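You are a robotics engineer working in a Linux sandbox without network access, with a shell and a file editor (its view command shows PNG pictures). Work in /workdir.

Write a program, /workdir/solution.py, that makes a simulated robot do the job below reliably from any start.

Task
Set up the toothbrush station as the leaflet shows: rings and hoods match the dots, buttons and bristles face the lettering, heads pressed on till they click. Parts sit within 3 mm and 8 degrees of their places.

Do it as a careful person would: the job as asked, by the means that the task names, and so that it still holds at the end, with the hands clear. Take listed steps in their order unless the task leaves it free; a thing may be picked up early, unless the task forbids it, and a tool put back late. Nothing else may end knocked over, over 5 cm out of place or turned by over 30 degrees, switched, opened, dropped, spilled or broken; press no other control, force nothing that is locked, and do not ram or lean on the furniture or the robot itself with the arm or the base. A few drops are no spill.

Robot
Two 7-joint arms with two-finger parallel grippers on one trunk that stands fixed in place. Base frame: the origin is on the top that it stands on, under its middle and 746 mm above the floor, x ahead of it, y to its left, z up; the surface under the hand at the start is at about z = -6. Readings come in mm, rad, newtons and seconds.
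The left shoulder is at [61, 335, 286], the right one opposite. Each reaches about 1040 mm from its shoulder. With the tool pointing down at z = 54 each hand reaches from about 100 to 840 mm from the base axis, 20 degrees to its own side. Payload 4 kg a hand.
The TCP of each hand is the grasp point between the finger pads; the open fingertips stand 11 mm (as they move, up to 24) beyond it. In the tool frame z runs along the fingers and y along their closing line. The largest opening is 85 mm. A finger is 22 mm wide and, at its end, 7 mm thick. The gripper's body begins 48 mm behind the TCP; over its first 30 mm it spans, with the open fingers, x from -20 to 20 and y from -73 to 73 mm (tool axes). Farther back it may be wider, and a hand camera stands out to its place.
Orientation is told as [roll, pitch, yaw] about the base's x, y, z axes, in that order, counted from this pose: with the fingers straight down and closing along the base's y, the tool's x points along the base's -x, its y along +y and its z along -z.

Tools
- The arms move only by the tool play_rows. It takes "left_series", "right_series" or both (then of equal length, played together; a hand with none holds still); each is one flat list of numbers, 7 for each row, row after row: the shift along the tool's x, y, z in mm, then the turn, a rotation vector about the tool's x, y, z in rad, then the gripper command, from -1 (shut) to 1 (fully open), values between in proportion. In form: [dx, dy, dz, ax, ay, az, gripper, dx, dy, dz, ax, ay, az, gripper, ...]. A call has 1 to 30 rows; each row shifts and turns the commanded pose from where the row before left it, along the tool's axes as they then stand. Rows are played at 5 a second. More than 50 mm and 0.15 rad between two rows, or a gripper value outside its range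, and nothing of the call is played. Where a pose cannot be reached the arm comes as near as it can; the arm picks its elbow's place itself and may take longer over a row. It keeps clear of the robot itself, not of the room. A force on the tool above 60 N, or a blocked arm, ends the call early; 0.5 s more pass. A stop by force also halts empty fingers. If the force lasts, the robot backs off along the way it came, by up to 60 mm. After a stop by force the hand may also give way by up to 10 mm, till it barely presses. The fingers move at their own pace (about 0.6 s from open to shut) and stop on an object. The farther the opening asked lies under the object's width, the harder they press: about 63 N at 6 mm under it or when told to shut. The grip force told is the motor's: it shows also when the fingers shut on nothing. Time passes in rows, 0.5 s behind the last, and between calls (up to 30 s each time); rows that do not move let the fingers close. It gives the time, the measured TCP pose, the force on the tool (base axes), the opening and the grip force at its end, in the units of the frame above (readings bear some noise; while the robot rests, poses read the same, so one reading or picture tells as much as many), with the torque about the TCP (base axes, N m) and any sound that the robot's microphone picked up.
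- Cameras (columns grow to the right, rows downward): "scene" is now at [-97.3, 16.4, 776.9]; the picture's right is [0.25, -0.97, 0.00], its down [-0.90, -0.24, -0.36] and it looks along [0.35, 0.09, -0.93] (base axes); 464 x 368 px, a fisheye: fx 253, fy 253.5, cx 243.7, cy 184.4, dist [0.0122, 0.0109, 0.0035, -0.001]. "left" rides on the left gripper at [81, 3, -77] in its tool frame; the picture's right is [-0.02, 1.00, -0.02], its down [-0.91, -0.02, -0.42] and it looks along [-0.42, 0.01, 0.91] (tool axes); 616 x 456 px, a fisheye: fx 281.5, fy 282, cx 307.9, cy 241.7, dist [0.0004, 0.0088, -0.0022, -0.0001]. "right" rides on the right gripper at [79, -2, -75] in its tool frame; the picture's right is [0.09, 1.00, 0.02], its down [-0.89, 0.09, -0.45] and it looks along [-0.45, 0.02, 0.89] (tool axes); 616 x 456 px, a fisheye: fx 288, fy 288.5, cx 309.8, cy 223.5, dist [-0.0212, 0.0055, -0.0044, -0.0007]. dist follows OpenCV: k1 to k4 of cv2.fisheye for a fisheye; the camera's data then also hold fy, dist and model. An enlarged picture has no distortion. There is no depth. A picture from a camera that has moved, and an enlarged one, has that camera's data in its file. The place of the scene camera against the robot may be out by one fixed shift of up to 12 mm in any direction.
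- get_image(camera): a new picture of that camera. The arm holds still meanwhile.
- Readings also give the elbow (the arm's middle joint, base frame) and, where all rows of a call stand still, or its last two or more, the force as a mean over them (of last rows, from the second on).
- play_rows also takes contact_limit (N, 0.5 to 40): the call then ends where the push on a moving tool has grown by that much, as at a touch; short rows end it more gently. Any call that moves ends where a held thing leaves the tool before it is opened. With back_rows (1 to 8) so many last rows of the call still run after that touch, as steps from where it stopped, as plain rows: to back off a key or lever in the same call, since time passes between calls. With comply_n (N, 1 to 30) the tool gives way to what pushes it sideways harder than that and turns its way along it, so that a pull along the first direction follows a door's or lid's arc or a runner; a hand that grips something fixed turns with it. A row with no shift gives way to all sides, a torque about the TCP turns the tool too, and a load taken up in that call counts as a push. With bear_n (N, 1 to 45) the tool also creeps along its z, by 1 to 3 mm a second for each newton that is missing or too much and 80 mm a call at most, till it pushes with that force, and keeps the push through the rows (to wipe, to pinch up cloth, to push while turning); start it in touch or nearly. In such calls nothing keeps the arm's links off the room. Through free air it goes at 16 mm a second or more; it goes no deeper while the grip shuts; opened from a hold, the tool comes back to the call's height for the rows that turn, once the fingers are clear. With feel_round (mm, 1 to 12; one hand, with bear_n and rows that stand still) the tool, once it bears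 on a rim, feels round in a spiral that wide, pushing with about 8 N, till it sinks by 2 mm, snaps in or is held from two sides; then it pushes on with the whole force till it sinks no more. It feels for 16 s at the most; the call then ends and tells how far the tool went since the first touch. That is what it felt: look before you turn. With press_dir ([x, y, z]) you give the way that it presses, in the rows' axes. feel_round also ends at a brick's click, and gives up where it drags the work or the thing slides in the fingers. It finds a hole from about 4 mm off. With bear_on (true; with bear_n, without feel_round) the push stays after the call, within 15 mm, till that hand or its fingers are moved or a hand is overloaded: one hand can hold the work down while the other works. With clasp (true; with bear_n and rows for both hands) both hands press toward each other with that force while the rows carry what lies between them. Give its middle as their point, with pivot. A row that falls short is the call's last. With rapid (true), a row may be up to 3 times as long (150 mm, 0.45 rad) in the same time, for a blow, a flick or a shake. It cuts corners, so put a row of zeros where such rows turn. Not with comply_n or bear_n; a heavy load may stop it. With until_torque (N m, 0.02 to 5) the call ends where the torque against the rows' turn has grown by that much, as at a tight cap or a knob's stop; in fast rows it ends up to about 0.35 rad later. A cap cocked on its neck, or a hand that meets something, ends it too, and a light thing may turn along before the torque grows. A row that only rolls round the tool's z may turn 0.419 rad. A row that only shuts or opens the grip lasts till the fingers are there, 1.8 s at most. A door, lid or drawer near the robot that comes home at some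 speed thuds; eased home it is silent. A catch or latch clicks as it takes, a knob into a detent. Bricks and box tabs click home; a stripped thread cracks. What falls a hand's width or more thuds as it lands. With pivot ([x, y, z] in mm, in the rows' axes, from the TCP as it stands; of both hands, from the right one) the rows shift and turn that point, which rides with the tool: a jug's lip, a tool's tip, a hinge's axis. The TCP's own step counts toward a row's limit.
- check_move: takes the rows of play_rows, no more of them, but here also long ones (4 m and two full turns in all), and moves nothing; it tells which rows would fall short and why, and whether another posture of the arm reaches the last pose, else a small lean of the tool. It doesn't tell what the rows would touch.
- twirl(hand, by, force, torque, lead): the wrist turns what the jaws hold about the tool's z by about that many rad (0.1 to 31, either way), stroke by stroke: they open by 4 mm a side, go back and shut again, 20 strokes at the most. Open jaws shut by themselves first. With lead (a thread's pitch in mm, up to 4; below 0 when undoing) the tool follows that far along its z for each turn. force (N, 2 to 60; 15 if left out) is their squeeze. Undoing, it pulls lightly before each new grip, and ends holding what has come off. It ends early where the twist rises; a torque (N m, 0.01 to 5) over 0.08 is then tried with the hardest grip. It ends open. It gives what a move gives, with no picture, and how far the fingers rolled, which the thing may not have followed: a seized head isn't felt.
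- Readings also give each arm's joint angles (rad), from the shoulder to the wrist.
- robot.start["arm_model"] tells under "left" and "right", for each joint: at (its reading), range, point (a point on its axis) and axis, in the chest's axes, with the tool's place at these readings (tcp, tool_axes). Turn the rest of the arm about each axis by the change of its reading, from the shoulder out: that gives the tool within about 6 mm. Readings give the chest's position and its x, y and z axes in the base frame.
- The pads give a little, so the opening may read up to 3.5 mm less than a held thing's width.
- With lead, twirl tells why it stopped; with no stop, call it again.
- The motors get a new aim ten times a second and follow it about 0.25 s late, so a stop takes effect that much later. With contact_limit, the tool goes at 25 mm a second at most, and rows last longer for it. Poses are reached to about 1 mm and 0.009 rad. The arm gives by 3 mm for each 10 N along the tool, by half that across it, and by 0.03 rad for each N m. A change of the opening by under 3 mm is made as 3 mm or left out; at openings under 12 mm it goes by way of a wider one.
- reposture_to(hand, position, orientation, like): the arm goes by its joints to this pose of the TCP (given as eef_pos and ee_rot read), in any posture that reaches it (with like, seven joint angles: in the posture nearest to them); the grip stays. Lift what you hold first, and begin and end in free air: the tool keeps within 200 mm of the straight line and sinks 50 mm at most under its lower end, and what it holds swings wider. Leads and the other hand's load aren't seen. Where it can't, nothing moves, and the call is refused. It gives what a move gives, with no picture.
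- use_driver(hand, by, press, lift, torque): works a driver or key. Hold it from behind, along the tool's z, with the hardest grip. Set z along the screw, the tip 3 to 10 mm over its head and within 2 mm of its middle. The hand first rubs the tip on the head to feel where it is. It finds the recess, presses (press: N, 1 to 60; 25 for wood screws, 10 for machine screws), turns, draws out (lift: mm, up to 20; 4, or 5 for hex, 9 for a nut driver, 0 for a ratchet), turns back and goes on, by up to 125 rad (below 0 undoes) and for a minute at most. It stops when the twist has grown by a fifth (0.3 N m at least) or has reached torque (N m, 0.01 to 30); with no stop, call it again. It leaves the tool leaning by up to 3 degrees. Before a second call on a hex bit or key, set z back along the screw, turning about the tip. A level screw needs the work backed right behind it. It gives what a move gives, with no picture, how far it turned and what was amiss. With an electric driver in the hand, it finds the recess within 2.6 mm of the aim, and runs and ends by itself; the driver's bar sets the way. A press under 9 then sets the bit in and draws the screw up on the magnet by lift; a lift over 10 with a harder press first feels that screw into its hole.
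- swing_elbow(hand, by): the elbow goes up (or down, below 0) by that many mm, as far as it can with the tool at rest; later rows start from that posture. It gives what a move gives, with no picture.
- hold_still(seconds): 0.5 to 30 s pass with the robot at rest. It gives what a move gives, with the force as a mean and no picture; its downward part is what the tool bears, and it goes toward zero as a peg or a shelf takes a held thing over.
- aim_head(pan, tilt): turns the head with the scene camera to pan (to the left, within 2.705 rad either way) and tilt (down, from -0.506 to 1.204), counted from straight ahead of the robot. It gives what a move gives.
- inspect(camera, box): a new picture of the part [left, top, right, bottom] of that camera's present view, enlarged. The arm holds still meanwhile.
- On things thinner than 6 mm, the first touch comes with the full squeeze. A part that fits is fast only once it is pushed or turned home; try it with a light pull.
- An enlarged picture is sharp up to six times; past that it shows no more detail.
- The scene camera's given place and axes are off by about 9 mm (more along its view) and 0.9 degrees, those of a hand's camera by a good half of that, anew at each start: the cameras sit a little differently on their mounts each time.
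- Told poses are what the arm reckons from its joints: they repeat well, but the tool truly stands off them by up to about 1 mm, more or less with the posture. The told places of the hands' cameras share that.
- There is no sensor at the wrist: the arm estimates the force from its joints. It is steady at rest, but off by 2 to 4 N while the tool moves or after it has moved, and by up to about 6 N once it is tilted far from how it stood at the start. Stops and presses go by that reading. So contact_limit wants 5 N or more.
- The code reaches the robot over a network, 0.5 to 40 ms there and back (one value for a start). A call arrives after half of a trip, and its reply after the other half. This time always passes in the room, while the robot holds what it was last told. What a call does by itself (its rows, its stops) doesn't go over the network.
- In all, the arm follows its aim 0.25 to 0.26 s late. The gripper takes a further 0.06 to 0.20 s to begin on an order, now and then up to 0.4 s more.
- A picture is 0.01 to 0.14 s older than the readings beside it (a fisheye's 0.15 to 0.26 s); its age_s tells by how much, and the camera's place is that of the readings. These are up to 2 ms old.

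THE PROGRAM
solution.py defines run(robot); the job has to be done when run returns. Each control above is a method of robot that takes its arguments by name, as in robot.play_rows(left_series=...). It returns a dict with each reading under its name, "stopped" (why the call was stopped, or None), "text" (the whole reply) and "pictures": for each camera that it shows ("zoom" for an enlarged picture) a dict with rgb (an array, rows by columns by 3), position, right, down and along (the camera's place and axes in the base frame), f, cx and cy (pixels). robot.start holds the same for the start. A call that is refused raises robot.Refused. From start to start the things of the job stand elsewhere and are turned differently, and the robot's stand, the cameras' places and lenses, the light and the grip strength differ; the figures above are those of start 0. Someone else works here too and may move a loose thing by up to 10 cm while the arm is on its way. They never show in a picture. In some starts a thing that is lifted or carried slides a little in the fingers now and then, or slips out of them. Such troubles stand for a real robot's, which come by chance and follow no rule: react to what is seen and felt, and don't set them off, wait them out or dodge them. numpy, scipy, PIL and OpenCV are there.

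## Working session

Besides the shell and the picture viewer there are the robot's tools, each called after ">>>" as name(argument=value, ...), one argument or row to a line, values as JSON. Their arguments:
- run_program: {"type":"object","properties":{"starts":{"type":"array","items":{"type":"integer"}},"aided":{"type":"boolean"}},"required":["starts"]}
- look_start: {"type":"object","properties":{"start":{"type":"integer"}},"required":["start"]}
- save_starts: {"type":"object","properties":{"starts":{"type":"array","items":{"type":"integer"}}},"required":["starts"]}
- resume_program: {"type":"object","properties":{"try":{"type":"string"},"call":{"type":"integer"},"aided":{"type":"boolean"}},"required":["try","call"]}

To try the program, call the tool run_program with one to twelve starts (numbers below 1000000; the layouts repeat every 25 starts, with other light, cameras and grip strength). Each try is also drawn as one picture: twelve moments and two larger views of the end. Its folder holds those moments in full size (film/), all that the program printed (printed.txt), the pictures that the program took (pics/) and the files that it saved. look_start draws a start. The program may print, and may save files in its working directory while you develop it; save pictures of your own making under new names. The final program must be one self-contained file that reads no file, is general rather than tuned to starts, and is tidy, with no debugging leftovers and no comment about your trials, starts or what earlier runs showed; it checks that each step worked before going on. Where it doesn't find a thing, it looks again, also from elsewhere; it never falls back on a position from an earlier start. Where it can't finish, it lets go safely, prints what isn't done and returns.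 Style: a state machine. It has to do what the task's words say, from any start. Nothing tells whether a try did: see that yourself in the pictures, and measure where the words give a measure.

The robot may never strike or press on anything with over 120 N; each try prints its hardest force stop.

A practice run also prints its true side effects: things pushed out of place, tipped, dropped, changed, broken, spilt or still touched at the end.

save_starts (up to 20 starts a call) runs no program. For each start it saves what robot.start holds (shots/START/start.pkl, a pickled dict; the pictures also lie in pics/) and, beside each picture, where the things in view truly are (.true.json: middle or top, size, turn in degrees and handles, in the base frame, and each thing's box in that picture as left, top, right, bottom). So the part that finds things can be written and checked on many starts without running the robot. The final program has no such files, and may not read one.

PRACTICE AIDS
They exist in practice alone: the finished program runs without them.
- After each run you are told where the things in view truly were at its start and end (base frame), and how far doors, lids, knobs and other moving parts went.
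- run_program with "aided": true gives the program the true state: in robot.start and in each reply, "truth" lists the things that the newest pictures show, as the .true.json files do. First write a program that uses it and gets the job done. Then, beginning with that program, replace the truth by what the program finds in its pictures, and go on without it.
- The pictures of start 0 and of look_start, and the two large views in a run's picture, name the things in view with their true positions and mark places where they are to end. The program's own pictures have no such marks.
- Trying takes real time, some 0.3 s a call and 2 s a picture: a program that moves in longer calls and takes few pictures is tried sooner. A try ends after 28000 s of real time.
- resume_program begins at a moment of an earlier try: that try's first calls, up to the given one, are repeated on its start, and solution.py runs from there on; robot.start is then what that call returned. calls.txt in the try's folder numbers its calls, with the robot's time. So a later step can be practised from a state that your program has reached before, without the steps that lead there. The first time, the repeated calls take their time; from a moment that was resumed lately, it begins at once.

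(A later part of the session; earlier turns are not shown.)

```bash
cd /workdir && cat src/k_job.py
```

```text
# ---------------------------------------------------------------- the job

STEPS = (("timer", "tray"), ("beaker",), ("handle",), ("ring",), ("head",), ("hood",))
# How far a part goes into or over its host, how far short of that it is already caught by it,
# from how far above it is aimed, and how far under its width the fingers are told to shut.
Handling = collections.namedtuple("Handling", "entry slack hover squeeze")
HANDLING = {"timer": Handling(22, 10, 20, 5), "tray": Handling(22, 10, 20, 5), "beaker": Handling(22, 10, 20, 5),
            "handle": Handling(22, 10, 65, 8), "ring": Handling(33, 7, 18, 4), "head": Handling(24, 19, 20, 11),
            "hood": Handling(25, 10, 20, 4)}
# Camera places over one half of the table (x, y, azimuth), and toward a spot (distance, azimuth, tilt).
LOOKOUTS = ((170, 460, QUARTER), (430, 410, 0.0), (410, 130, 0.0), (170, 110, -QUARTER))
CLOSE_LOOKS = ((330, -2.6, -0.1), (380, -QUARTER, 0.2), (290, -0.2, -0.42), (320, 1.2, -0.1))
SEARCH_LOOKS = ((400, -2.6, -0.1), (430, -QUARTER, 0.1), (380, -0.2, -0.42), (400, 1.2, -0.1))
FRONT_LOOKS = ((320, -2.6, 0.2), (320, -3.5, 0.2))
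ALL_ROUND = tuple((330, azimuth, 0.15) for azimuth in np.arange(-3, 5) * np.pi / 4)
TILES = corners((70, 320, 570), (-510, -255, 0, 255, 510), [20])
MOST_TRIES = 10
MOST_SHIFTS = 4
MOST_MISSES = 6
MOST_SURVEYS = 6
MOST_HALTS = 40

State = enum.Enum("State", "PREPARE SURVEY CALIBRATE FIND CHOOSE EXAMINE APPROACH GRASP TWIST LIFT CARRY AIM "
                           "INSERT PRESS RELEASE VERIFY INSPECT SEARCH RECOVER FINISH DONE")


class Seat:
    """A part's place, at an offset from its host: the station, or the part in the seat below."""

    def __init__(self, kind, offset, colour=None, below=None, after=None):
        self.kind = kind
        self.offset = np.array(offset, float)
        self.position = self.offset + (below.position if below else 0)
        self.colour = colour
        self.below = below
        self.after = after or below
        self.part = None
        self.inspected = False
        self.tries = 0

    def __str__(self):
        return f"{self.colour} {self.kind}" if self.colour else self.kind

    @property
    def ready(self):
        return self.part is None and self.tries < MOST_TRIES and (self.after is None or self.after.part is not None)

    @property
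    def covered(self):
        """The part that lies between the fingers as this seat's part is put over it."""
        return self.below.part if self.kind == "hood" else None

    def takes(self, part):
        return (part.kind, part.colour) == (self.kind, self.colour)

    def stack(self):
        """The seats under this one, and this one."""
        return (self.after.stack() if self.after else []) + [self]

    def goal(self, station):
        on_part = self.below and self.below.part
        return standing(on_part.point(self.offset) if on_part else station.point(self.position), yaw_of(station.pose))

    def holds(self, part, station):
        """Whether a part sits well in this seat. A handle is at first held to half of what the task allows."""
        goal = self.goal(station)
        askew = wrap(yaw_of(part.pose) - yaw_of(goal), 2 * np.pi / SYMMETRY[self.kind]) * (SYMMETRY[self.kind] <= 2)
        angle = 0.07 if self.kind == "handle" and not self.inspected else 0.12
        return norm(part.middle - part.at(goal).middle) < 2.9 and max(abs(askew), lean_of(part.pose)) < angle

    def bed(self, station):
        """A part that sits well stands upright at its seat's height, more exactly than a picture tells."""
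        self.part.pose = standing((*self.part.point((0, 0, self.part.shape.middle[2]))[:2], self.goal(station)[2, 3]),
                                  yaw_of(self.part.pose))


def seats_for(colours):
    """All seats in the leaflet's order, for the dots' colours from left to right."""
    wells = [Seat(kind, (*at, WELL_FLOOR)) for kind, at, _ in WELLS]
    handles = [seat for seat in wells if seat.kind == "handle"]
    rings = [Seat("ring", (0, 0, 128), colours[COLUMNS.index(seat.offset[0])], seat) for seat in handles]
    heads = [Seat("head", (0, 0, 137.3), None, ring.below, ring) for ring in rings]
    hoods = [Seat("hood", (0, -4.25, 52.3), ring.colour, head) for ring, head in zip(rings, heads)]
    return wells + rings + heads + hoods


class Job:
    """The state machine. Each state is the method of its name, which returns the next state."""

    def __init__(self, robot):
        self.robot = robot
        self.arms = [Arm(robot, name) for name in ("left", "right")]
        self.arm = self.arms[0]  # the arm at work; the other one is parked
        self.scene = None
        self.seats = []
        self.move = None         # the planned Move of a part
        self.seat = None         # the seat that it goes to; None if it is only set down
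        self.held = None         # its pose in the tool's frame while it is gripped
        self.origin = None       # its pose when it was lifted
        self.goal = None         # the pose at which it is to be let go
        self.lost = []           # parts that are no longer where they were
        self.vacated = []        # the places where parts have been missed
        self.examined = set()    # the handles of which it is known how they are turned
        self.views = []          # those of the latest survey
        self.shifts = collections.Counter()  # how often each part has been moved other than to its seat
        self.pressing = ()       # the step for which room has just been made
        self.surveys = 0
        self.halts = 0
        self.misses = 0

    def run(self):
        state = State.PREPARE
        while state is not State.DONE:
            try:
                state = getattr(self, state.name.lower())()
            except (Halted, self.robot.Refused):
                self.halts += 1
                state = State.RECOVER if self.halts < MOST_HALTS else State.FINISH

    # -------- getting about

    def other(self, arm):
        return self.arms[arm is self.arms[0]]

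    def parking(self, arm):
        """Where a hand waits: out of the other one's way, with the station in its camera's field."""
        middle = self.scene.station.middle[1] if self.scene else 0.0
        return hand_pose((280, np.clip(middle + arm.side * 380, -500, 400), 365), arm.side * QUARTER, 0.33)

    def nearer(self, spot):
        return self.arms[int(spot[1] < self.scene.station.middle[1])]

    def park(self, arm):
        if apart(arm.aim, self.parking(arm), 5, 0.1):
            arm.move(arm.arc(arm.aim)[0])
            arm.swing(self.parking(arm))

    def engage(self, arm):
        self.park(self.other(arm))
        self.arm = arm

    def travel(self, goal, *load):
        """Brings the tool over all things to above a goal; higher while a tall part is unaccounted for.

        A load is carried low, and as little as may be over places from which it would be hard to get back."""
        arm, scene = self.arm, self.scene
        body = np.vstack([hand_skin(round(max(arm.opening, arm.asked)))[::3],
                          *(apply(self.held, part.shape.points) for part in load)])
        prisms = scene.prisms(*load)[len(scene.robot):]
        least = scene.table + max([45 if load else 105] + [2 * SHAPES[kind].radius + 30 for kind, _ in self.missing()])
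        direct, *others = [route(arm, goal, body, prisms, least, via)
                           for via in (scene.courses(arm.aim[:3, 3], goal[:3, 3]) if load else [()])]
        others = [poses for poses in others if all(arm.posture(pose) is not None for pose in poses)]
        arm.follow(min([direct, *others], key=lambda poses: scene.risk(poses, body)), bool(load))

    def look_round(self, spot, radius, looks):
        """Views of a spot from those of several sides that the hand can get to."""
        arm, views = self.arm, []
        prisms = self.obstacles(arm) if self.scene else []
        for distance, azimuth, tilt in looks:
            straight = arm.viewpoint(spot, distance, arm.side * azimuth, tilt)
            lens = (straight @ arm.mount)[:3, 3]
            for pose in (standing(lens, aside) @ shift(-lens) @ straight for aside in (0, 0.6, -0.6, 1.2, -1.2)):
                if strain(arm, pose) < np.inf and not crowding(apply(pose, hand_skin(round(FULL_OPENING))), prisms):
                    arm.move(arm.arc(pose)[0])
                    arm.asked = FULL_OPENING
                    arm.follow([*arm.arc(pose), pose])
                    views.append(arm.look(ball(spot, radius)))
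                    break
        return views

    # -------- keeping track of the parts

    def loose(self):
        return [part for part in self.scene.parts if all(seat.part is not part for seat in self.seats)]

    def unexamined(self):
        return [part for part in self.loose() if part.kind == "handle" and part not in self.examined]

    def missing(self):
        """How many parts of each (kind, colour) are still to be found."""
        return (collections.Counter((seat.kind, seat.colour) for seat in self.seats)
                - collections.Counter((part.kind, part.colour) for part in self.scene.parts))

    def find_missing(self, views, area):
        """Looks for the missing parts in views: first for those that stand or lie flat, then for any other."""
        scene, rated = self.scene, collections.defaultdict(list)
        for stage, least in enumerate((0.95, 0.95, 0.72)):
            for (kind, colour), count in sorted(self.missing().items(), key=lambda item: -SHAPES[item[0][0]].radius):
                model = Thing(kind, scene.station.scale, np.eye(4), colour)
                if stage < 2:
                    sides = SIDES[kind] if stage else (-Z, *SIDES[kind]) if kind == "hood" else (-Z,)
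                    guesses, spread = scene.flat_guesses(model, count, views, area, sides), ON_SUPPORT
                else:
                    guesses, spread = strays(model, views, area, scene.relief), ANY_WAY
                rated[kind, colour] += [scene.appraise(guess, views, spread) for guess in guesses if not scene.taken(guess)]
                for part in scene.adopt(rated[kind, colour], count, least, views):
                    if kind == "handle" and lean_of(part.pose) < 0.1 and not scene.rack_of(part):
                        scene.find_rack(part, views)

    def lose(self, part):
        self.scene.parts.remove(part)
        self.lost.append(part)
        self.vacated.append(part.middle)
        return State.SEARCH

    def holding(self):
        return self.arm.opening > max(self.arm.asked + 1, self.move.width - 5)

    @property
    def place(self):
        """The tool's pose that brings the held part to its goal."""
        return self.goal @ inverse(self.held)

    # -------- planning

    def obstacles(self, arm, *but):
        return self.scene.prisms(*but) + [Prism(outline(800, 100, at=self.parking(self.other(arm))[:2, 3]))]

    def plan(self, part, goals, *but, **options):
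        return plan_move(part, goals, {arm: self.obstacles(arm, part, *but) for arm in self.arms}, **options)

    def candidates(self, seat):
        """The loose parts for a seat. One that lies across it or is nearly in it is the only one."""
        spot = seat.goal(self.scene.station)[:3, 3]
        parts = [part for part in self.loose() if seat.takes(part)]
        return [part for part in parts if Prism(part.points()).beside(spot) < 15 and part.top > spot[2]] or parts

    def jam(self, part):
        rack = self.scene.rack_of(part) if part.kind == "handle" else None
        return untwist(part, rack) if rack else 0.0

    def plan_twist(self, seat):
        """A Move that frees a handle in the rack, while the others still weigh that down. A stubborn one waits for room."""
        parts = self.candidates(seat)
        for part in parts:
            if self.jam(part) and self.shifts[part] < 2 * (1 + len(COLUMNS) - len(parts)):
                yield self.plan(part, [spun(part, self.jam(part)).pose])

    def plan_seating(self, seat):
        """The best Move of a part straight into a seat."""
        moves = [self.plan(part, [seat.goal(self.scene.station)], seat.covered) for part in self.candidates(seat)]
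        yield from sorted(filter(None, moves), key=lambda move: (abs(self.jam(move.part)), move.cost))

    def plan_detour(self, seat):
        """A Move of a part to a free spot, from where it can be brought on to a seat."""
        for part in self.candidates(seat):
            stops = self.scene.free_poses(part, (-Z, *SIDES[part.kind]) if lean_of(part.pose) > 0.3 else (-Z,))
            yield self.plan(part, [seat.goal(self.scene.station)], seat.covered, stops=stops)

    def plan_clearing(self, seat):
        """A Move that takes a neighbour out of the way of a part for a seat; at need one that is seated already."""
        movable = [part for part in self.loose() if not self.scene.rack_of(part)]
        movable += [other.part for other in self.seats if other.part and other.kind in ("timer", "tray", "beaker")]
        for part in self.candidates(seat):
            near = [other for other in movable if other is not part and self.shifts[other] < MOST_SHIFTS
                    and norm(other.middle - part.middle) < part.shape.radius + other.shape.radius + 60]
            spots = self.scene.free_poses(part, (-Z, *SIDES[part.kind]))[::5]
            for others in (*itertools.combinations(near, 1), *itertools.combinations(near, 2)):
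                if self.plan(part, spots, *others, seating=False):
                    yield from (self.plan(other, self.scene.free_poses(other, [-other.pose[2, :3]]), seating=False)
                                for other in others)

    # -------- states

    def prepare(self):
        for arm in self.arms:
            arm.move(at_height(arm.aim, max(arm.aim[2, 3], 310)),
                     shift((320, arm.shoulder[1], 350) - arm.aim[:3, 3]) @ arm.aim)
        self.robot.aim_head(pan=0.0, tilt=1.05)
        self.park(self.arm)
        return State.SURVEY

    def survey(self):
        """Both hands look over the table, each time from somewhat different places."""
        swerve = 0.15 * ((self.surveys + 1) // 2) * (-1) ** self.surveys
        self.surveys += 1
        self.views = []
        for arm in self.arms:
            self.engage(arm)
            self.park(arm)
            arm.asked = FULL_OPENING
            for x, y, azimuth in LOOKOUTS:
                spot = np.array([x, arm.side * y, 0.0])
                pose = arm.viewpoint(spot, 440, arm.side * azimuth + swerve, -0.42)
                arm.move(*arm.arc(pose), pose, settle=2)
                self.views.append(arm.look(ball(spot, 400)))
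                self.views += [arm.look(tile + corners((-150, 150), (-150, 150), [0])) for tile in TILES if arm.faces(tile)]
        return State.FIND if self.scene else State.CALIBRATE

    def calibrate(self):
        """Finds the station. Its dots, seen from all round, show how the hands' cameras sit."""
< truncated lines 293-304 >
...            return again
            station, misfit = fit_cameras(sightings, station)
        if misfit > 2:
            return again
        balance(self.views, station)
        self.scene = Scene(station, [arm.shoulder for arm in self.arms])
        self.seats = seats_for(dot_colours(sightings))
        return State.FIND

    def find(self):
        """Finds the props and the parts in the survey's views."""
        self.park(self.arm)
        self.scene.find_leaflet(self.views)
        self.scene.find_board(self.views)
        self.find_missing(self.views, TABLE)
        self.views = []
        return State.CHOOSE

    def choose(self):
        """Plans the next move of the first step that isn't done. Each step is inspected before the next."""
        for kinds in (self.pressing, *STEPS):
            seats = [seat for seat in self.seats if seat.kind in kinds]
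            ready = [seat for seat in seats if seat.ready]
            if ready and "handle" in kinds and self.unexamined():
                return State.EXAMINE
            planners = self.plan_twist, self.plan_seating, self.plan_detour, self.plan_clearing
            for planner, seat in itertools.product(planners, ready):
                self.move = next(filter(None, planner(seat)), None)
                if self.move:
                    self.seat = None if apart(self.move.goal, seat.goal(self.scene.station), 1, 4) else seat
                    seat.tries += planner != self.plan_twist
                    self.shifts[self.move.part] += self.seat is None
                    self.pressing = kinds if planner == self.plan_clearing else ()
                    return State.APPROACH
            if any(seat.part and not seat.inspected for seat in seats):
                return State.INSPECT
            if any(self.missing()[seat.kind, seat.colour] for seat in ready) and self.surveys < MOST_SURVEYS:
                return State.SURVEY
        return State.FINISH

    def examine(self):
        """Looks at loose handles from all round to see how they and their rack are turned."""
        first = self.unexamined()[0]
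        parts = [part for part in self.unexamined() if norm(part.middle - first.middle) < 200]
        self.examined.update(parts)
        spot = np.mean([part.middle for part in parts], 0)
        self.engage(self.nearer(spot))
        views = self.look_round(spot, max(norm(part.middle - spot) for part in parts) + 80, ALL_ROUND)
        for part in parts if views else ():
            part.pose = oriented(part, views, self.scene.blockers(part)).pose
        if views and self.scene.rack_of(first):
            self.scene.find_rack(first, views)
        return State.CHOOSE

    def approach(self):
        """Comes down over the part, looking twice whether it and its neighbours are still there."""
        arm, part = self.move.arm, self.move.part
        self.engage(arm)
        arm.asked = self.move.opening
        planned = self.move.pick
        self.travel(planned)
        views = [arm.look(ball(part.middle, 120))]
        for other in self.loose():
            doubted = any(norm(other.middle - spot) < 12 for spot in self.vacated)
            if norm(other.middle - part.middle) < 180 and not doubted and self.scene.gone(other, views[0]):
                return self.lose(other)
        self.scene.track(part, views, ON_SUPPORT)
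        if apart(planned, self.move.pick, 9, 0.25):
            return State.CHOOSE
        arm.move(shift(Z * self.move.clearance) @ self.move.pick, speed=100, settle=2)
        views.append(arm.look(ball(part.middle, part.shape.radius + 12)))
        if part.kind != "handle":
            part.pose = oriented(part, views, self.scene.blockers(part)).pose
        if not self.scene.track(part, views, NEARBY):
            return self.lose(part)
        return State.CHOOSE if apart(planned, self.move.pick, 9, 0.25) else State.GRASP

    def grasp(self):
        """Shuts the fingers on the part; their opening has to be its width then."""
        arm, part, pick = self.arm, self.move.part, self.move.pick
        above = shift(Z * self.move.clearance) @ pick
        arm.move(above, speed=50)
        arm.feel(pick)
        if (arm.pose - pick)[2, 3] < 3:
            arm.grip(self.move.width - HANDLING[part.kind].squeeze)
            if self.holding() and arm.opening < self.move.width + 2 + 20 * lean_of(self.move.spin):
                for seat in self.seats:
                    seat.part = None if seat.part is part else seat.part
                self.held = centred(inverse(arm.pose) @ part.pose @ self.move.spin, self.move.grasp)
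                self.goal, self.origin = self.move.goal, arm.pose @ self.held
                self.misses = arm.clicks = 0
                if self.scene.rack_of(part.at(self.goal)):
                    return State.TWIST
                return State.LIFT if apart(self.origin, self.goal, 20, 0.3) else State.INSERT
            arm.grip(self.move.opening)
        arm.failed.append(pick)
        arm.move(above, speed=60)
        return self.lose(part)

    def twist(self):
        """Turns a handle in its socket, rocking it and pressing it down so that the rack stays."""
        arm, part = self.arm, self.move.part
        rack = self.scene.props["rack"]
        angle = wrap(yaw_of(self.goal) - yaw_of(self.origin))
        stages = int(abs(angle) / 0.27) + 1
        for _ in range(stages):
            arm.bear(33)
            rock(arm, part.point((0, 0, -2)), rack.pose[:3, 0], 3, twist=angle / stages)
        arm.ease()
        arm.failed.append(self.move.pick)
        return State.RELEASE

    def lift(self):
        """Raises the part. A handle is drawn by stages; if the rack comes along, it is put back and worked loose."""
        arm, part, start = self.arm, self.move.part, self.arm.aim
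        rack = self.scene.rack_of(part)
        if not rack:
            arm.move(shift(Z * 30) @ start, speed=40)
            return State.CARRY if self.holding() else State.RECOVER
        if self.misses:
            rock(arm, part.point((0, 0, 9)), rack.pose[:3, 0], 12, rise=20, swivel=0.12)
        for rise in (24 if self.misses else 12, 40):
            arm.move(shift(Z * rise) @ start, speed=30, settle=1)
            part.pose = arm.pose @ self.held
            if not self.holding():
                return State.RECOVER
            if self.scene.rack_rose([either.look(rack.points()) for either in self.arms], part, rise):
                arm.feel(start)
                part.pose = self.origin
                return self.miss(State.LIFT, 3)
        self.misses = 0
        return State.CARRY

    def carry(self):
        self.travel(self.place, self.move.part)
        return State.AIM if self.holding() else State.RECOVER

    def aim(self):
        """Hovers over the goal and sees how the part hangs in the fingers and where its host stands."""
        arm, part, seat = self.arm, self.move.part, self.seat
        handling = HANDLING[part.kind]
        arm.move(shift(Z * (handling.entry * part.scale + handling.hover)) @ self.place, speed=100, settle=2)
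        part.pose = arm.pose @ self.held
        points = np.vstack([ball(part.middle, part.shape.radius + 5), ball(self.goal[:3, 3] + Z * 10, 38)])
        own, aside = arm.look(points), self.other(arm).look(points)
        if seat:
            host, play = (seat.below.part, HOST_PLAY) if seat.below else (self.scene.station, STATION_PLAY)
            blockers = self.scene.blockers(host) + arm.solids()
            host = fit(host, [own], play, blockers, shift(host.point(seat.offset)))
            aside = aligned(aside, host, STATION_PLAY, blockers)
            self.goal = standing(host.point(seat.offset), yaw_of(self.goal))
        slid = [part.at(shift(Z * -drop) @ arm.pose @ turn(Y * angle) @ self.held)
                for drop in (0, 4, 8, 13) for angle in (0, -0.08, 0.08, -0.18, 0.18)]
        blockers = self.scene.blockers(part) + arm.solids()
        seen = best_fit(slid, [own, aside], IN_HAND, blockers, arm.pose)
        if agreement(seen, [own], blockers)[0] > 0.6:
            part.pose, self.held = seen.pose, inverse(arm.pose) @ seen.pose
        unsure = unit(arm.pose[:3, 0] * (1, 1, 0))
        self.goal = shift(unsure * 1.5 * (self.misses // 2) * (-1) ** self.misses) @ self.goal
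        return State.INSERT

    def insert(self):
        """Lowers the part till it is borne. It has to have gone all the way by then."""
        arm, part = self.arm, self.move.part
        arm.move(at_height(self.place, max(arm.aim[2, 3], self.place[2, 3] + 4)), speed=25, turn_speed=0.2)
        borne = arm.feel(shift(Z * -9) @ self.place)
        short = (arm.pose - self.place)[2, 3]
        if not self.holding() or not self.seat:
            return State.RELEASE
        if borne and short < HANDLING[part.kind].slack:
            return State.PRESS if part.kind == "head" else State.RELEASE
        return self.miss(State.AIM, 2 - borne) if apart(self.origin, self.goal, 20, 0.3) else State.RELEASE

    def miss(self, again, weight=1):
        """Counts a failed go. After too many, the part is set down: on a free spot, or where it came from."""
        self.misses += weight
        if self.misses < MOST_MISSES:
            return again
        arm, part = self.arm, self.move.part
        arm.failed.append(arm.pose)
        stuck = again is State.LIFT or not self.seat
        if self.seat and self.seat.after:
            self.seat.after.inspected = False
        self.seat, self.goal, self.misses = None, arm.pose @ self.held if stuck else self.origin, 0
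        if stuck:
            return State.INSERT
        grasp, prisms, least = Grasp(0, inverse(self.held), self.move.width, False), self.obstacles(arm, part), np.inf
        for pose in self.scene.free_poses(part, [-Z]):
            hold = best_hold(arm, part.at(pose), grasp, prisms)
            if hold.cost < least:
                least, self.goal = hold.cost, pose @ hold.spin
        return State.CARRY

    def press(self):
        """Pushes the head on, harder and harder, till it clicks."""
        arm = self.arm
        with contextlib.suppress(Halted):
            for _ in range(22):
                if arm.force[2] > (12 if arm.clicks else 49):
                    break
                arm.move(shift(Z * -2) @ arm.aim, speed=12)
        arm.ease()
        return State.RELEASE

    def release(self):
        arm, part = self.arm, self.move.part
        arm.grip(self.move.width + 8)
        top = max(part.at(pose).top for pose in (arm.pose @ self.held, self.goal))
        part.pose, self.held = self.goal, None
        if self.seat:
            self.seat.part, self.seat.inspected = part, False
        self.examined.discard(part)
        arm.move(shift(Z * (top + 12 - lowest_point(arm.pose, arm.asked))) @ arm.aim, speed=80, settle=2)
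        return State.CHOOSE if self.scene.rack_of(part) else State.VERIFY

    def verify(self):
        """Sees whether the part stayed where it was let go."""
        part = self.move.part
        there = self.scene.track(part, [self.arm.look(ball(part.middle, part.shape.radius + 18))], NEARBY)
        if self.seat:
            return State.CHOOSE if there and self.seat.holds(part, self.scene.station) else State.INSPECT
        return State.CHOOSE if there else self.lose(part)

    def inspect(self):
        """Looks at newly seated parts, and those under them, from the front. One that sits badly counts as loose."""
        station = self.scene.station
        stacks = [seat.stack() for seat in self.seats if seat.part and not seat.inspected]
        seats = [seat for seat in self.seats if seat.part and any(seat in stack for stack in stacks)]
        points = np.vstack([seat.part.points() for seat in seats] + [station.point(DOTS)])
        spot = (points.min(0) + points.max(0)) / 2
        views = []
        for arm in (self.arm, self.other(self.arm)):
            if len(views) < 2:
                self.engage(arm)
                views += self.look_round(spot, norm(points - spot).max() + 10, FRONT_LOOKS)
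        views = [aligned(view, station, STATION_PLAY, self.scene.blockers(station)) for view in views]
        for seat in seats:
            part, blockers = seat.part, self.scene.blockers(seat.part)
            rises = np.linspace(0, HANDLING[part.kind].entry, 6)
            seen = best_fit([part.at(shift(Z * rise) @ part.pose) for rise in rises], views, IN_SEAT, blockers)
            if part.kind == "handle" and not (seat.holds(seen, station) and shade(seen, views, blockers) > 0.2):
                seen = fit(oriented(seen, views, blockers), views, IN_SEAT, blockers)
            part.pose = seen.pose
            if views and agreement(part, views, blockers)[0] < (0.5 if seat.holds(part, station) or seat.below else 0.72):
                seat.part = None
                self.lose(part)
            elif seat.holds(part, station):
                seat.bed(station)
            elif seat.tries < MOST_TRIES:
                seat.part = None
            seat.inspected = True
        return State.SEARCH if self.lost else State.CHOOSE

    def search(self):
        """Looks round where parts were last seen, and over the whole table if that doesn't do."""
        while self.lost:
            spot = self.lost.pop().middle * (1, 1, 0)
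            self.engage(self.nearer(spot))
            self.find_missing(self.look_round(spot, 170, SEARCH_LOOKS), area_round(spot[None], 170))
        return State.SURVEY if self.missing() and self.surveys < MOST_SURVEYS else State.CHOOSE

    def recover(self):
        """Goes on after a move that was cut short or a part that left the fingers."""
        arm = self.arm
        if "the robot's body" in arm.text:
            arm.back_off()
        if not self.scene:
            return State.SURVEY if self.surveys < MOST_SURVEYS else State.FINISH
        if self.held is None:
            if self.move:
                arm.failed.append(self.move.pick)
            return State.SEARCH if self.lost else State.CHOOSE
        arm.grip(arm.asked)
        if self.holding():
            return self.miss(State.CARRY, 3)
        if norm((arm.pose - self.place)[:2, 3]) < 8:
            return State.RELEASE
        self.move.part.pose, self.held = arm.pose @ self.held, None
        arm.grip(self.move.opening)
        return self.lose(self.move.part)

    def finish(self):
        """Sets down what is still held, takes the hands away and tells what isn't done."""
        with contextlib.suppress(Halted, self.robot.Refused):
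            if self.held is not None:
                self.arm.feel(at_height(self.arm.aim, self.scene.table))
                self.arm.grip(self.move.opening)
            self.park(self.arm)
        undone = [str(seat) for seat in self.seats if seat.part is None] if self.scene else ["any part (no station seen)"]
        print("Not in place: " + ", ".join(undone) if undone else "The toothbrush station is set up.")
        return State.DONE


def run(robot):
    Job(robot).run()
```

```bash
cd /workdir && cat src/i_plan.py src/g_hand.py
```

```text
# ---------------------------------------------------------------- choosing a grasp

TILTS = (0.0, -0.25, 0.25, -0.5, 0.5, -0.65, 0.65, -0.8, 0.8, -2.35, 2.35)
SPARE_TILTS = tuple(side * tilt for tilt in (1.05, 1.3, QUARTER, 1.85, 2.1, 2.6, 2.9) for side in (-1, 1)) + (np.pi,)
CANTS = (-0.2, 0.2, -0.35, 0.35)
ROOM_TO_LEAN = np.array([[-200.0, -640.0], [600.0, 470.0]])

# The tool's azimuth in a part's frame (None: whichever is level), the width between the pads, the point between them.
Grip = collections.namedtuple("Grip", "azimuth width point cost")
GRIPS = {
    "timer": [Grip(0, 24, (0, 0, 65), 0)],
    "beaker": [Grip(0, 53.5, (0, 0, 66), 0)],
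    "ring": [Grip(0, 21.4, (0, 0, 4.4), 0)],
    "tray": [Grip(0, 31.6, (x, 0, 36), abs(x) / 10) for x in (0, -30, 30)],
    "hood": [Grip(0, 22.5, (0, 0, 17), 0), Grip(QUARTER, 19.3, (0, 0, 17), 0)],
    "handle": [Grip(quarters * QUARTER, (29, 26)[quarters % 2] - narrowing, (0, 0, z), cost)
               for z, narrowing, cost in ((105, 0, 0), (119, 0.8, 1.5), (129, 2.2, 3)) for quarters in range(4)],
    "head": [Grip(side * QUARTER, 11.5, (0, 0, 63), 0) for side in (-1, 1)],
}
# Grips that do for setting a part down elsewhere, though not for seating it.
SPARE_GRIPS = {
    "timer": [Grip(0, 24, (0, 0, 7), 1)],
    "beaker": [Grip(0, 48, (0, 0, 16), 1)],
    "handle": [Grip(quarters * QUARTER, (29, 26)[quarters % 2], (0, 0, z), 2) for z in (25, 65) for quarters in range(4)],
    "head": [Grip(0, 15.5, (0, -4.6, 63), 3), Grip(np.pi, 15.5, (0, -4.6, 63), 3), Grip(None, 11.8, (0, 0, 27), 6)],
}

# pose is the tool's in the part's frame.
Grasp = collections.namedtuple("Grasp", "cost pose width spare")
# spin turns the part's frame into the one that the grasp is counted from.
Hold = collections.namedtuple("Hold", "cost spin opening")
NO_HOLD = Hold(np.inf, None, None)


class Move(collections.namedtuple("Move", "cost arm part spin grasp goal width opening")):
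    """How a part gets to a goal pose. grasp is the tool's pose in the part's frame, turned by spin."""

    @property
    def pick(self):
        return self.part.pose @ self.spin @ self.grasp

    @property
    def clearance(self):
        """How far above the pick the open fingers are clear of the part."""
        return self.part.top + 8 - lowest_point(self.pick, self.opening)


def centred(held, grasp):
    """A part's pose in the tool's frame once the pads have squared it and brought it to their middle."""
    planned = inverse(grasp)
    return shift((held - planned)[:3, 3] * (1, 0, 1)) @ planned


class Prism:
    """The upright block with rounded corners that holds some points and all below them.

    berth is the room to be left round it for being known only roughly."""

    def __init__(self, points, berth=0.0):
        flat = points[:, :2].astype(np.float32)
        centre, size, angle = cv2.minAreaRect(flat)
        spare = max(size[0] * size[1] - cv2.contourArea(cv2.convexHull(flat)), 0)
        self.centre = np.array(centre)
        self.axes = turn(Z * np.radians(angle))[:2, :2]
        self.corner = min(np.sqrt(spare / (4 - np.pi)), min(size) / 2)
        self.core = np.array(size) / 2 - self.corner
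        self.top = points[:, 2].max()
        self.berth = berth
        self.bounds = [*(flat.min(0) - berth - 18).tolist(), *(points.max(0) + berth + (18, 18, 7)).tolist()]

    def beside(self, points):
        offsets = np.abs((points[..., :2] - self.centre) @ self.axes) - self.core
        return norm(np.maximum(offsets, 0)) + np.minimum(offsets.max(-1), 0) - self.corner - self.berth

    def gap(self, points):
        """The least room between the block and points; heights are known well and count double."""
        above = 2 * (points[:, 2] - self.top) - self.berth
        low = above < 30
        return np.maximum(self.beside(points[low]), above[low]).min(initial=30.0)


def crowding(points, prisms):
    """The cost of coming so near to things; infinite at a touch."""
    (near, right, bottom), (far, left, _) = points.min(0).tolist(), points.max(0).tolist()
    cost = 0.0
    for prism in prisms:
        low_x, low_y, high_x, high_y, high_z = prism.bounds
        if low_x < far and low_y < left and near < high_x and right < high_y and bottom < high_z:
            gap = prism.gap(points)
            if gap < 1.5:
                return np.inf
            cost += (max(14 - gap, 0) / 7) ** 2
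    return cost


def route(arm, goal, body, prisms, least, via=()):
    """Poses from above the tool to above a goal, just so high that body (tool frame) passes over all things."""
    poses = arm.arc(goal)
    if len(via):
        knots = np.vstack([arm.aim[:3, 3], via, goal[:3, 3]])[:, :2]
        ways = np.r_[0, np.cumsum(norm(np.diff(knots, axis=0)))]
        poses = arm.arc(goal, ways[-1] / 35)
        for pose, way in zip(poses, np.linspace(0, ways[-1], len(poses))):
            pose[:2, 3] = [np.interp(way, ways, column) for column in knots.T]
    heights = []
    for pose in poses:
        points = apply(pose, body)
        rise = least - points[:, 2].min()
        for prism in prisms:
            rise = max(rise, prism.top + 22 - points[prism.beside(points) < 35, 2].min(initial=np.inf))
        while rise < 0 and arm.posture(shift(Z * rise) @ pose) is None:
            rise += 15
        heights.append(pose[2, 3] + rise)
    heights[0], heights[-1] = max(heights[0], arm.aim[2, 3]), max(heights[-1], goal[2, 3])
    steps = np.arange(len(poses))
    heights = (heights - 50 * np.abs(steps - steps[:, None])).max(1)
    return [at_height(pose, z) for pose, z in zip(poses, heights)]


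def strain(arm, pose):
    """The cost of an arm's posture at a pose, to which it comes straight down; infinite out of reach."""
    overhead = None if arm.posture(pose) is None else arm.overhead(pose)
    if overhead is None:
        return np.inf
    above = [at_height(pose, min(pose[2, 3] + rise, 290)) for rise in (50, 110)]
    postures = [arm.posture(between) for between in (pose, *above, overhead)]
    if any(posture is None for posture in postures):
        return np.inf
    _, _, _, bend, twist, _, roll = np.array(postures).T
    wrist = (arm.wrist(pose) + arm.shoulder)[:2]
    low, high = np.minimum(ROOM_TO_LEAN[0], pose[:2, 3] - 40), np.maximum(ROOM_TO_LEAN[1], pose[:2, 3] + 40)
    if np.ptp(roll) > 2 or (wrist < low).any() or (wrist > high).any():
        return np.inf
    lean = np.pi - lean_of(pose)
    return (4 * max(bend.max() - 2.3, 0) + 2 * max(0.9 - bend.min(), 0) + 2 * max(np.abs(roll).max() - 2.2, 0)
            + max(np.abs(twist).max() - 1.0, 0) + norm(arm.wrist(pose)) / 500 + 0.2 * abs(roll[0])
            + 1.5 * lean + 0.5 * (lean > 0.1) + 20 * max(lean - 0.85, 0)
            + 6 * sum(not apart(pose, failed, 30, 0.4) for failed in arm.failed))


def grasps_of(part, spare):
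    """The ways to hold a part that keep it clear of the palm; with spare also those that can't seat it."""
    skin = np.vstack([solid.skin(8) for solid in part.shape.solids])
    level = heading(part.pose[2, :3])
    found = []
    for grip in GRIPS[part.kind] + SPARE_GRIPS.get(part.kind, []) * spare:
        width = grip.width * part.scale
        azimuths = (level, level + np.pi) if grip.azimuth is None else (grip.azimuth,)
        for azimuth, tilt in itertools.product(azimuths, TILTS + SPARE_TILTS * spare):
            pose = hand_pose(np.array(grip.point) * part.scale, azimuth, tilt) @ shift(Z * (11 - tip_reach(width)))
            if not PALM.holds(apply(inverse(pose), skin)).any():
                found.append(Grasp(grip.cost, pose, width, grip not in GRIPS[part.kind] or tilt not in TILTS))
    return found


def raised(grasp, part):
    """A grasp drawn up just so far that the fingers don't reach under the part."""
    lack = part.bottom + 2 - lowest_point(part.pose @ grasp.pose, grasp.width)
    return grasp._replace(pose=shift(part.pose[2, :3] * max(lack, 0)) @ grasp.pose)


@functools.lru_cache(None)
def spins(kind):
    return np.array([turn(Z * 2 * np.pi * index / SYMMETRY[kind]) for index in range(SYMMETRY[kind])])


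def best_hold(arm, part, grasp, prisms, cants=()):
    """How an arm can best shut or open its hand on a part with a grasp. A canted hand tips the part as it shuts."""
    turns = spins(part.kind)
    if cants:
        pads = grasp.pose @ shift(Z * 11)
        turns = np.vstack([turns @ pads @ turn(X * cant) @ inverse(pads) for cant in cants])
    poses = part.pose @ turns @ grasp.pose
    options = []
    for index in np.flatnonzero((np.abs(poses[:, 2, 1]) < 0.36) & (poses[:, 2, 2] < -0.55)):
        lack = max(part.bottom + 2 - lowest_point(poses[index], grasp.width), 0)
        pose = shift(Z * lack) @ poses[index]
        if lack < 14:
            options.append((strain(arm, pose) + 15 * abs(pose[2, 1]), turns[index], pose))
    best = NO_HOLD
    for cost, spin, pose in sorted(options, key=lambda option: option[0]):
        if cost >= best.cost:
            break
        sight = np.linspace(part.middle, (pose @ arm.mount)[:3, 3] + Z * 20, 24)[3:]
        cost += min(crowding(sight, prisms), 30 / part.shape.radius)
        for room, extra in ((14, 0), (7, 0.7)):
            opening = round(grasp.width + room + 20 * abs(pose[2, 1]))
            total = cost + extra + crowding(apply(pose, hand_skin(opening)), prisms)
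            best = Hold(total, spin, opening) if total < best.cost else best
    return best


def plan_move(part, goals, obstacles, stops=(), seating=True):
    """The first Move of the cheapest sequence that brings a part to one of the goals, or None.

    On its way the part may be set down at stops. obstacles holds the prisms for each arm."""
    poses = [*goals, *stops]
    spare = bool(stops) or not seating
    grasps = grasps_of(part, spare)
    off_centre = [grasp._replace(pose=grasp.pose @ shift(X * x), spare=True) for grasp in grasps for x in (-6, 6)]
    for some, cants in ((grasps, ()), (off_centre, ()), (grasps, CANTS))[:3 if spare else 1]:
        ways = [(arm, grasp, best_hold(arm, part, grasp, obstacles[arm], cants)) for arm in obstacles for grasp in some]
        ways = [(arm, grasp, pick) for arm, grasp, pick in ways if pick.cost < np.inf]
        if ways:
            break
    else:
        return None
    ways += [(arm, grasp, NO_HOLD) for arm in obstacles for grasp in grasps
             if stops and not any(arm is way[0] and grasp is way[1] for way in ways)]
    holds = [[NO_HOLD if seating and grasp.spare and index < len(goals) else best_hold(arm, part.at(pose), grasp, obstacles[arm])
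              for arm, grasp, _ in ways] for index, pose in enumerate(poses)]
    costs = np.array([[hold.cost for hold in row] for row in holds])
    efforts = np.array([5 + grasp.cost for _, grasp, _ in ways])
    onward = np.where(np.arange(len(poses)) < len(goals), 0, np.inf)[:, None]
    for _ in range(3):
        onward = np.minimum(onward, (costs + efforts + (costs + onward).min(0)).min(1, keepdims=True))
    spots = np.array(poses)[:, None, :3, 3]
    way = norm(spots - part.middle) + seating * norm(spots - spots[0])
    totals = efforts + [pick.cost for *_, pick in ways] + way / 200 + costs + onward
    if totals.min() == np.inf:
        return None
    where, which = np.unravel_index(totals.argmin(), totals.shape)
    arm, grasp, pick = ways[which]
    goal = poses[where] @ holds[where][which].spin
    grasp = raised(raised(grasp, part.at(part.pose @ pick.spin)), part.at(goal))
    return Move(totals.min(), arm, part, pick.spin, grasp.pose, goal, grasp.width, pick.opening)


def rock(arm, foot, axis, cycles, twist=0.0, rise=0.0, swivel=0.0):
    """Rocks a held handle about an axis through its foot while turning it, raising it or swivelling it to and fro."""
    arm.move(*(shift(foot + Z * rise * share) @ turn(axis * 0.06 * np.sin(2 * np.pi * cycles * share))
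               @ turn(Z * (twist * share + swivel * np.sin(6 * np.pi * share))) @ shift(-foot) @ arm.aim
               for share in np.linspace(0, 1, 8 * cycles + 1)))


def untwist(handle, rack):
    """The turn that frees a handle, which jams in its socket unless it stands about square; 0 if it is free."""
    askew = wrap(yaw_of(handle.pose) - yaw_of(rack.pose), np.pi)
    askew, play = (askew, 0.25) if abs(askew) < 1 else (wrap(askew, QUARTER), 0.07)
    return -askew - 0.04 * np.sign(askew) if abs(askew) > play else 0.0
# ---------------------------------------------------------------- the hand's body

FULL_OPENING = 85.0


def hand_pose(position, azimuth, tilt=0.0):
    """The tool pointing down with its camera toward azimuth; a tilt above 0 lowers the camera."""
    return standing(position, azimuth) @ turn(Y * tilt) @ turn(X * np.pi)


def tip_reach(opening):
    """How far the fingertips stand beyond the TCP."""
    return np.sqrt(57.0 ** 2 - (opening / 2 - 6) ** 2) - 32.7


@functools.lru_cache(None)
def finger_solids(opening):
    inner, tip = opening / 2, tip_reach(opening)
    elbow = 69 - 7 * (opening / FULL_OPENING) ** 2
    solids = []
    for side in (-1, 1):
        def plate(half, *section):
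            return np.array([(x, side * y, z) for x in (-half, half) for y, z in section])

        pad = side * inner, side * (inner + 7.5)
        solids += [
            Solid("pad", corners((-11, 11), pad, (tip - 38, tip - 3.5)), corners((-7.5, 7.5), pad, [tip])),
            Solid("back", plate(8, (inner + 7, tip - 3), (inner + 14, tip - 6), (inner + 14, tip - 40),
                                (inner + 7, tip - 40))),
            Solid("knuckle", plate(13.5, (inner + 1, tip - 38), (inner + 14, tip - 37), (inner + 30, tip - 43),
                                   (inner + 33, tip - 52), (inner + 1, tip - 52))),
            Solid("link", plate(19.5, (inner + 19, tip - 51), (inner + 24, tip - 44), (inner + 32, tip - 47),
                                (elbow + 6, -88), (elbow - 6, -94))),
            Solid("link", plate(19.5, (inner + 1, tip - 40), (inner + 13, tip - 40), (inner + 14, tip - 48),
                                (20, -80), (7, -76)))]
    return solids


PALM = Solid("palm", corners((-19, 19), (-22, 22), [-49]), corners((-19, 19), (-42, 42), (-75, -100)))
BODY_SOLIDS = [
    PALM,
    lathe("wrist", (-92, 38), (-260, 40), (-330, 48)),
    Solid("plug", corners((-58, -33), (-18, 18), (-83, -122))),
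    Solid("camera", corners((62, 98), (-16, 16), (-76, -118))),
    Solid("visor", corners((30, 78), (-46, 46), (-133, -175)))]


@functools.lru_cache(None)
def hand_skin(opening):
    """Points all over the hand, in the tool's frame."""
    return np.vstack([solid.skin(8 if solid.paint == "link" else 4) for solid in finger_solids(opening)]
                     + [solid.skin(12) for solid in BODY_SOLIDS])


def lowest_point(pose, opening):
    return (hand_skin(round(opening)) @ pose[2, :3]).min() + pose[2, 3]
```

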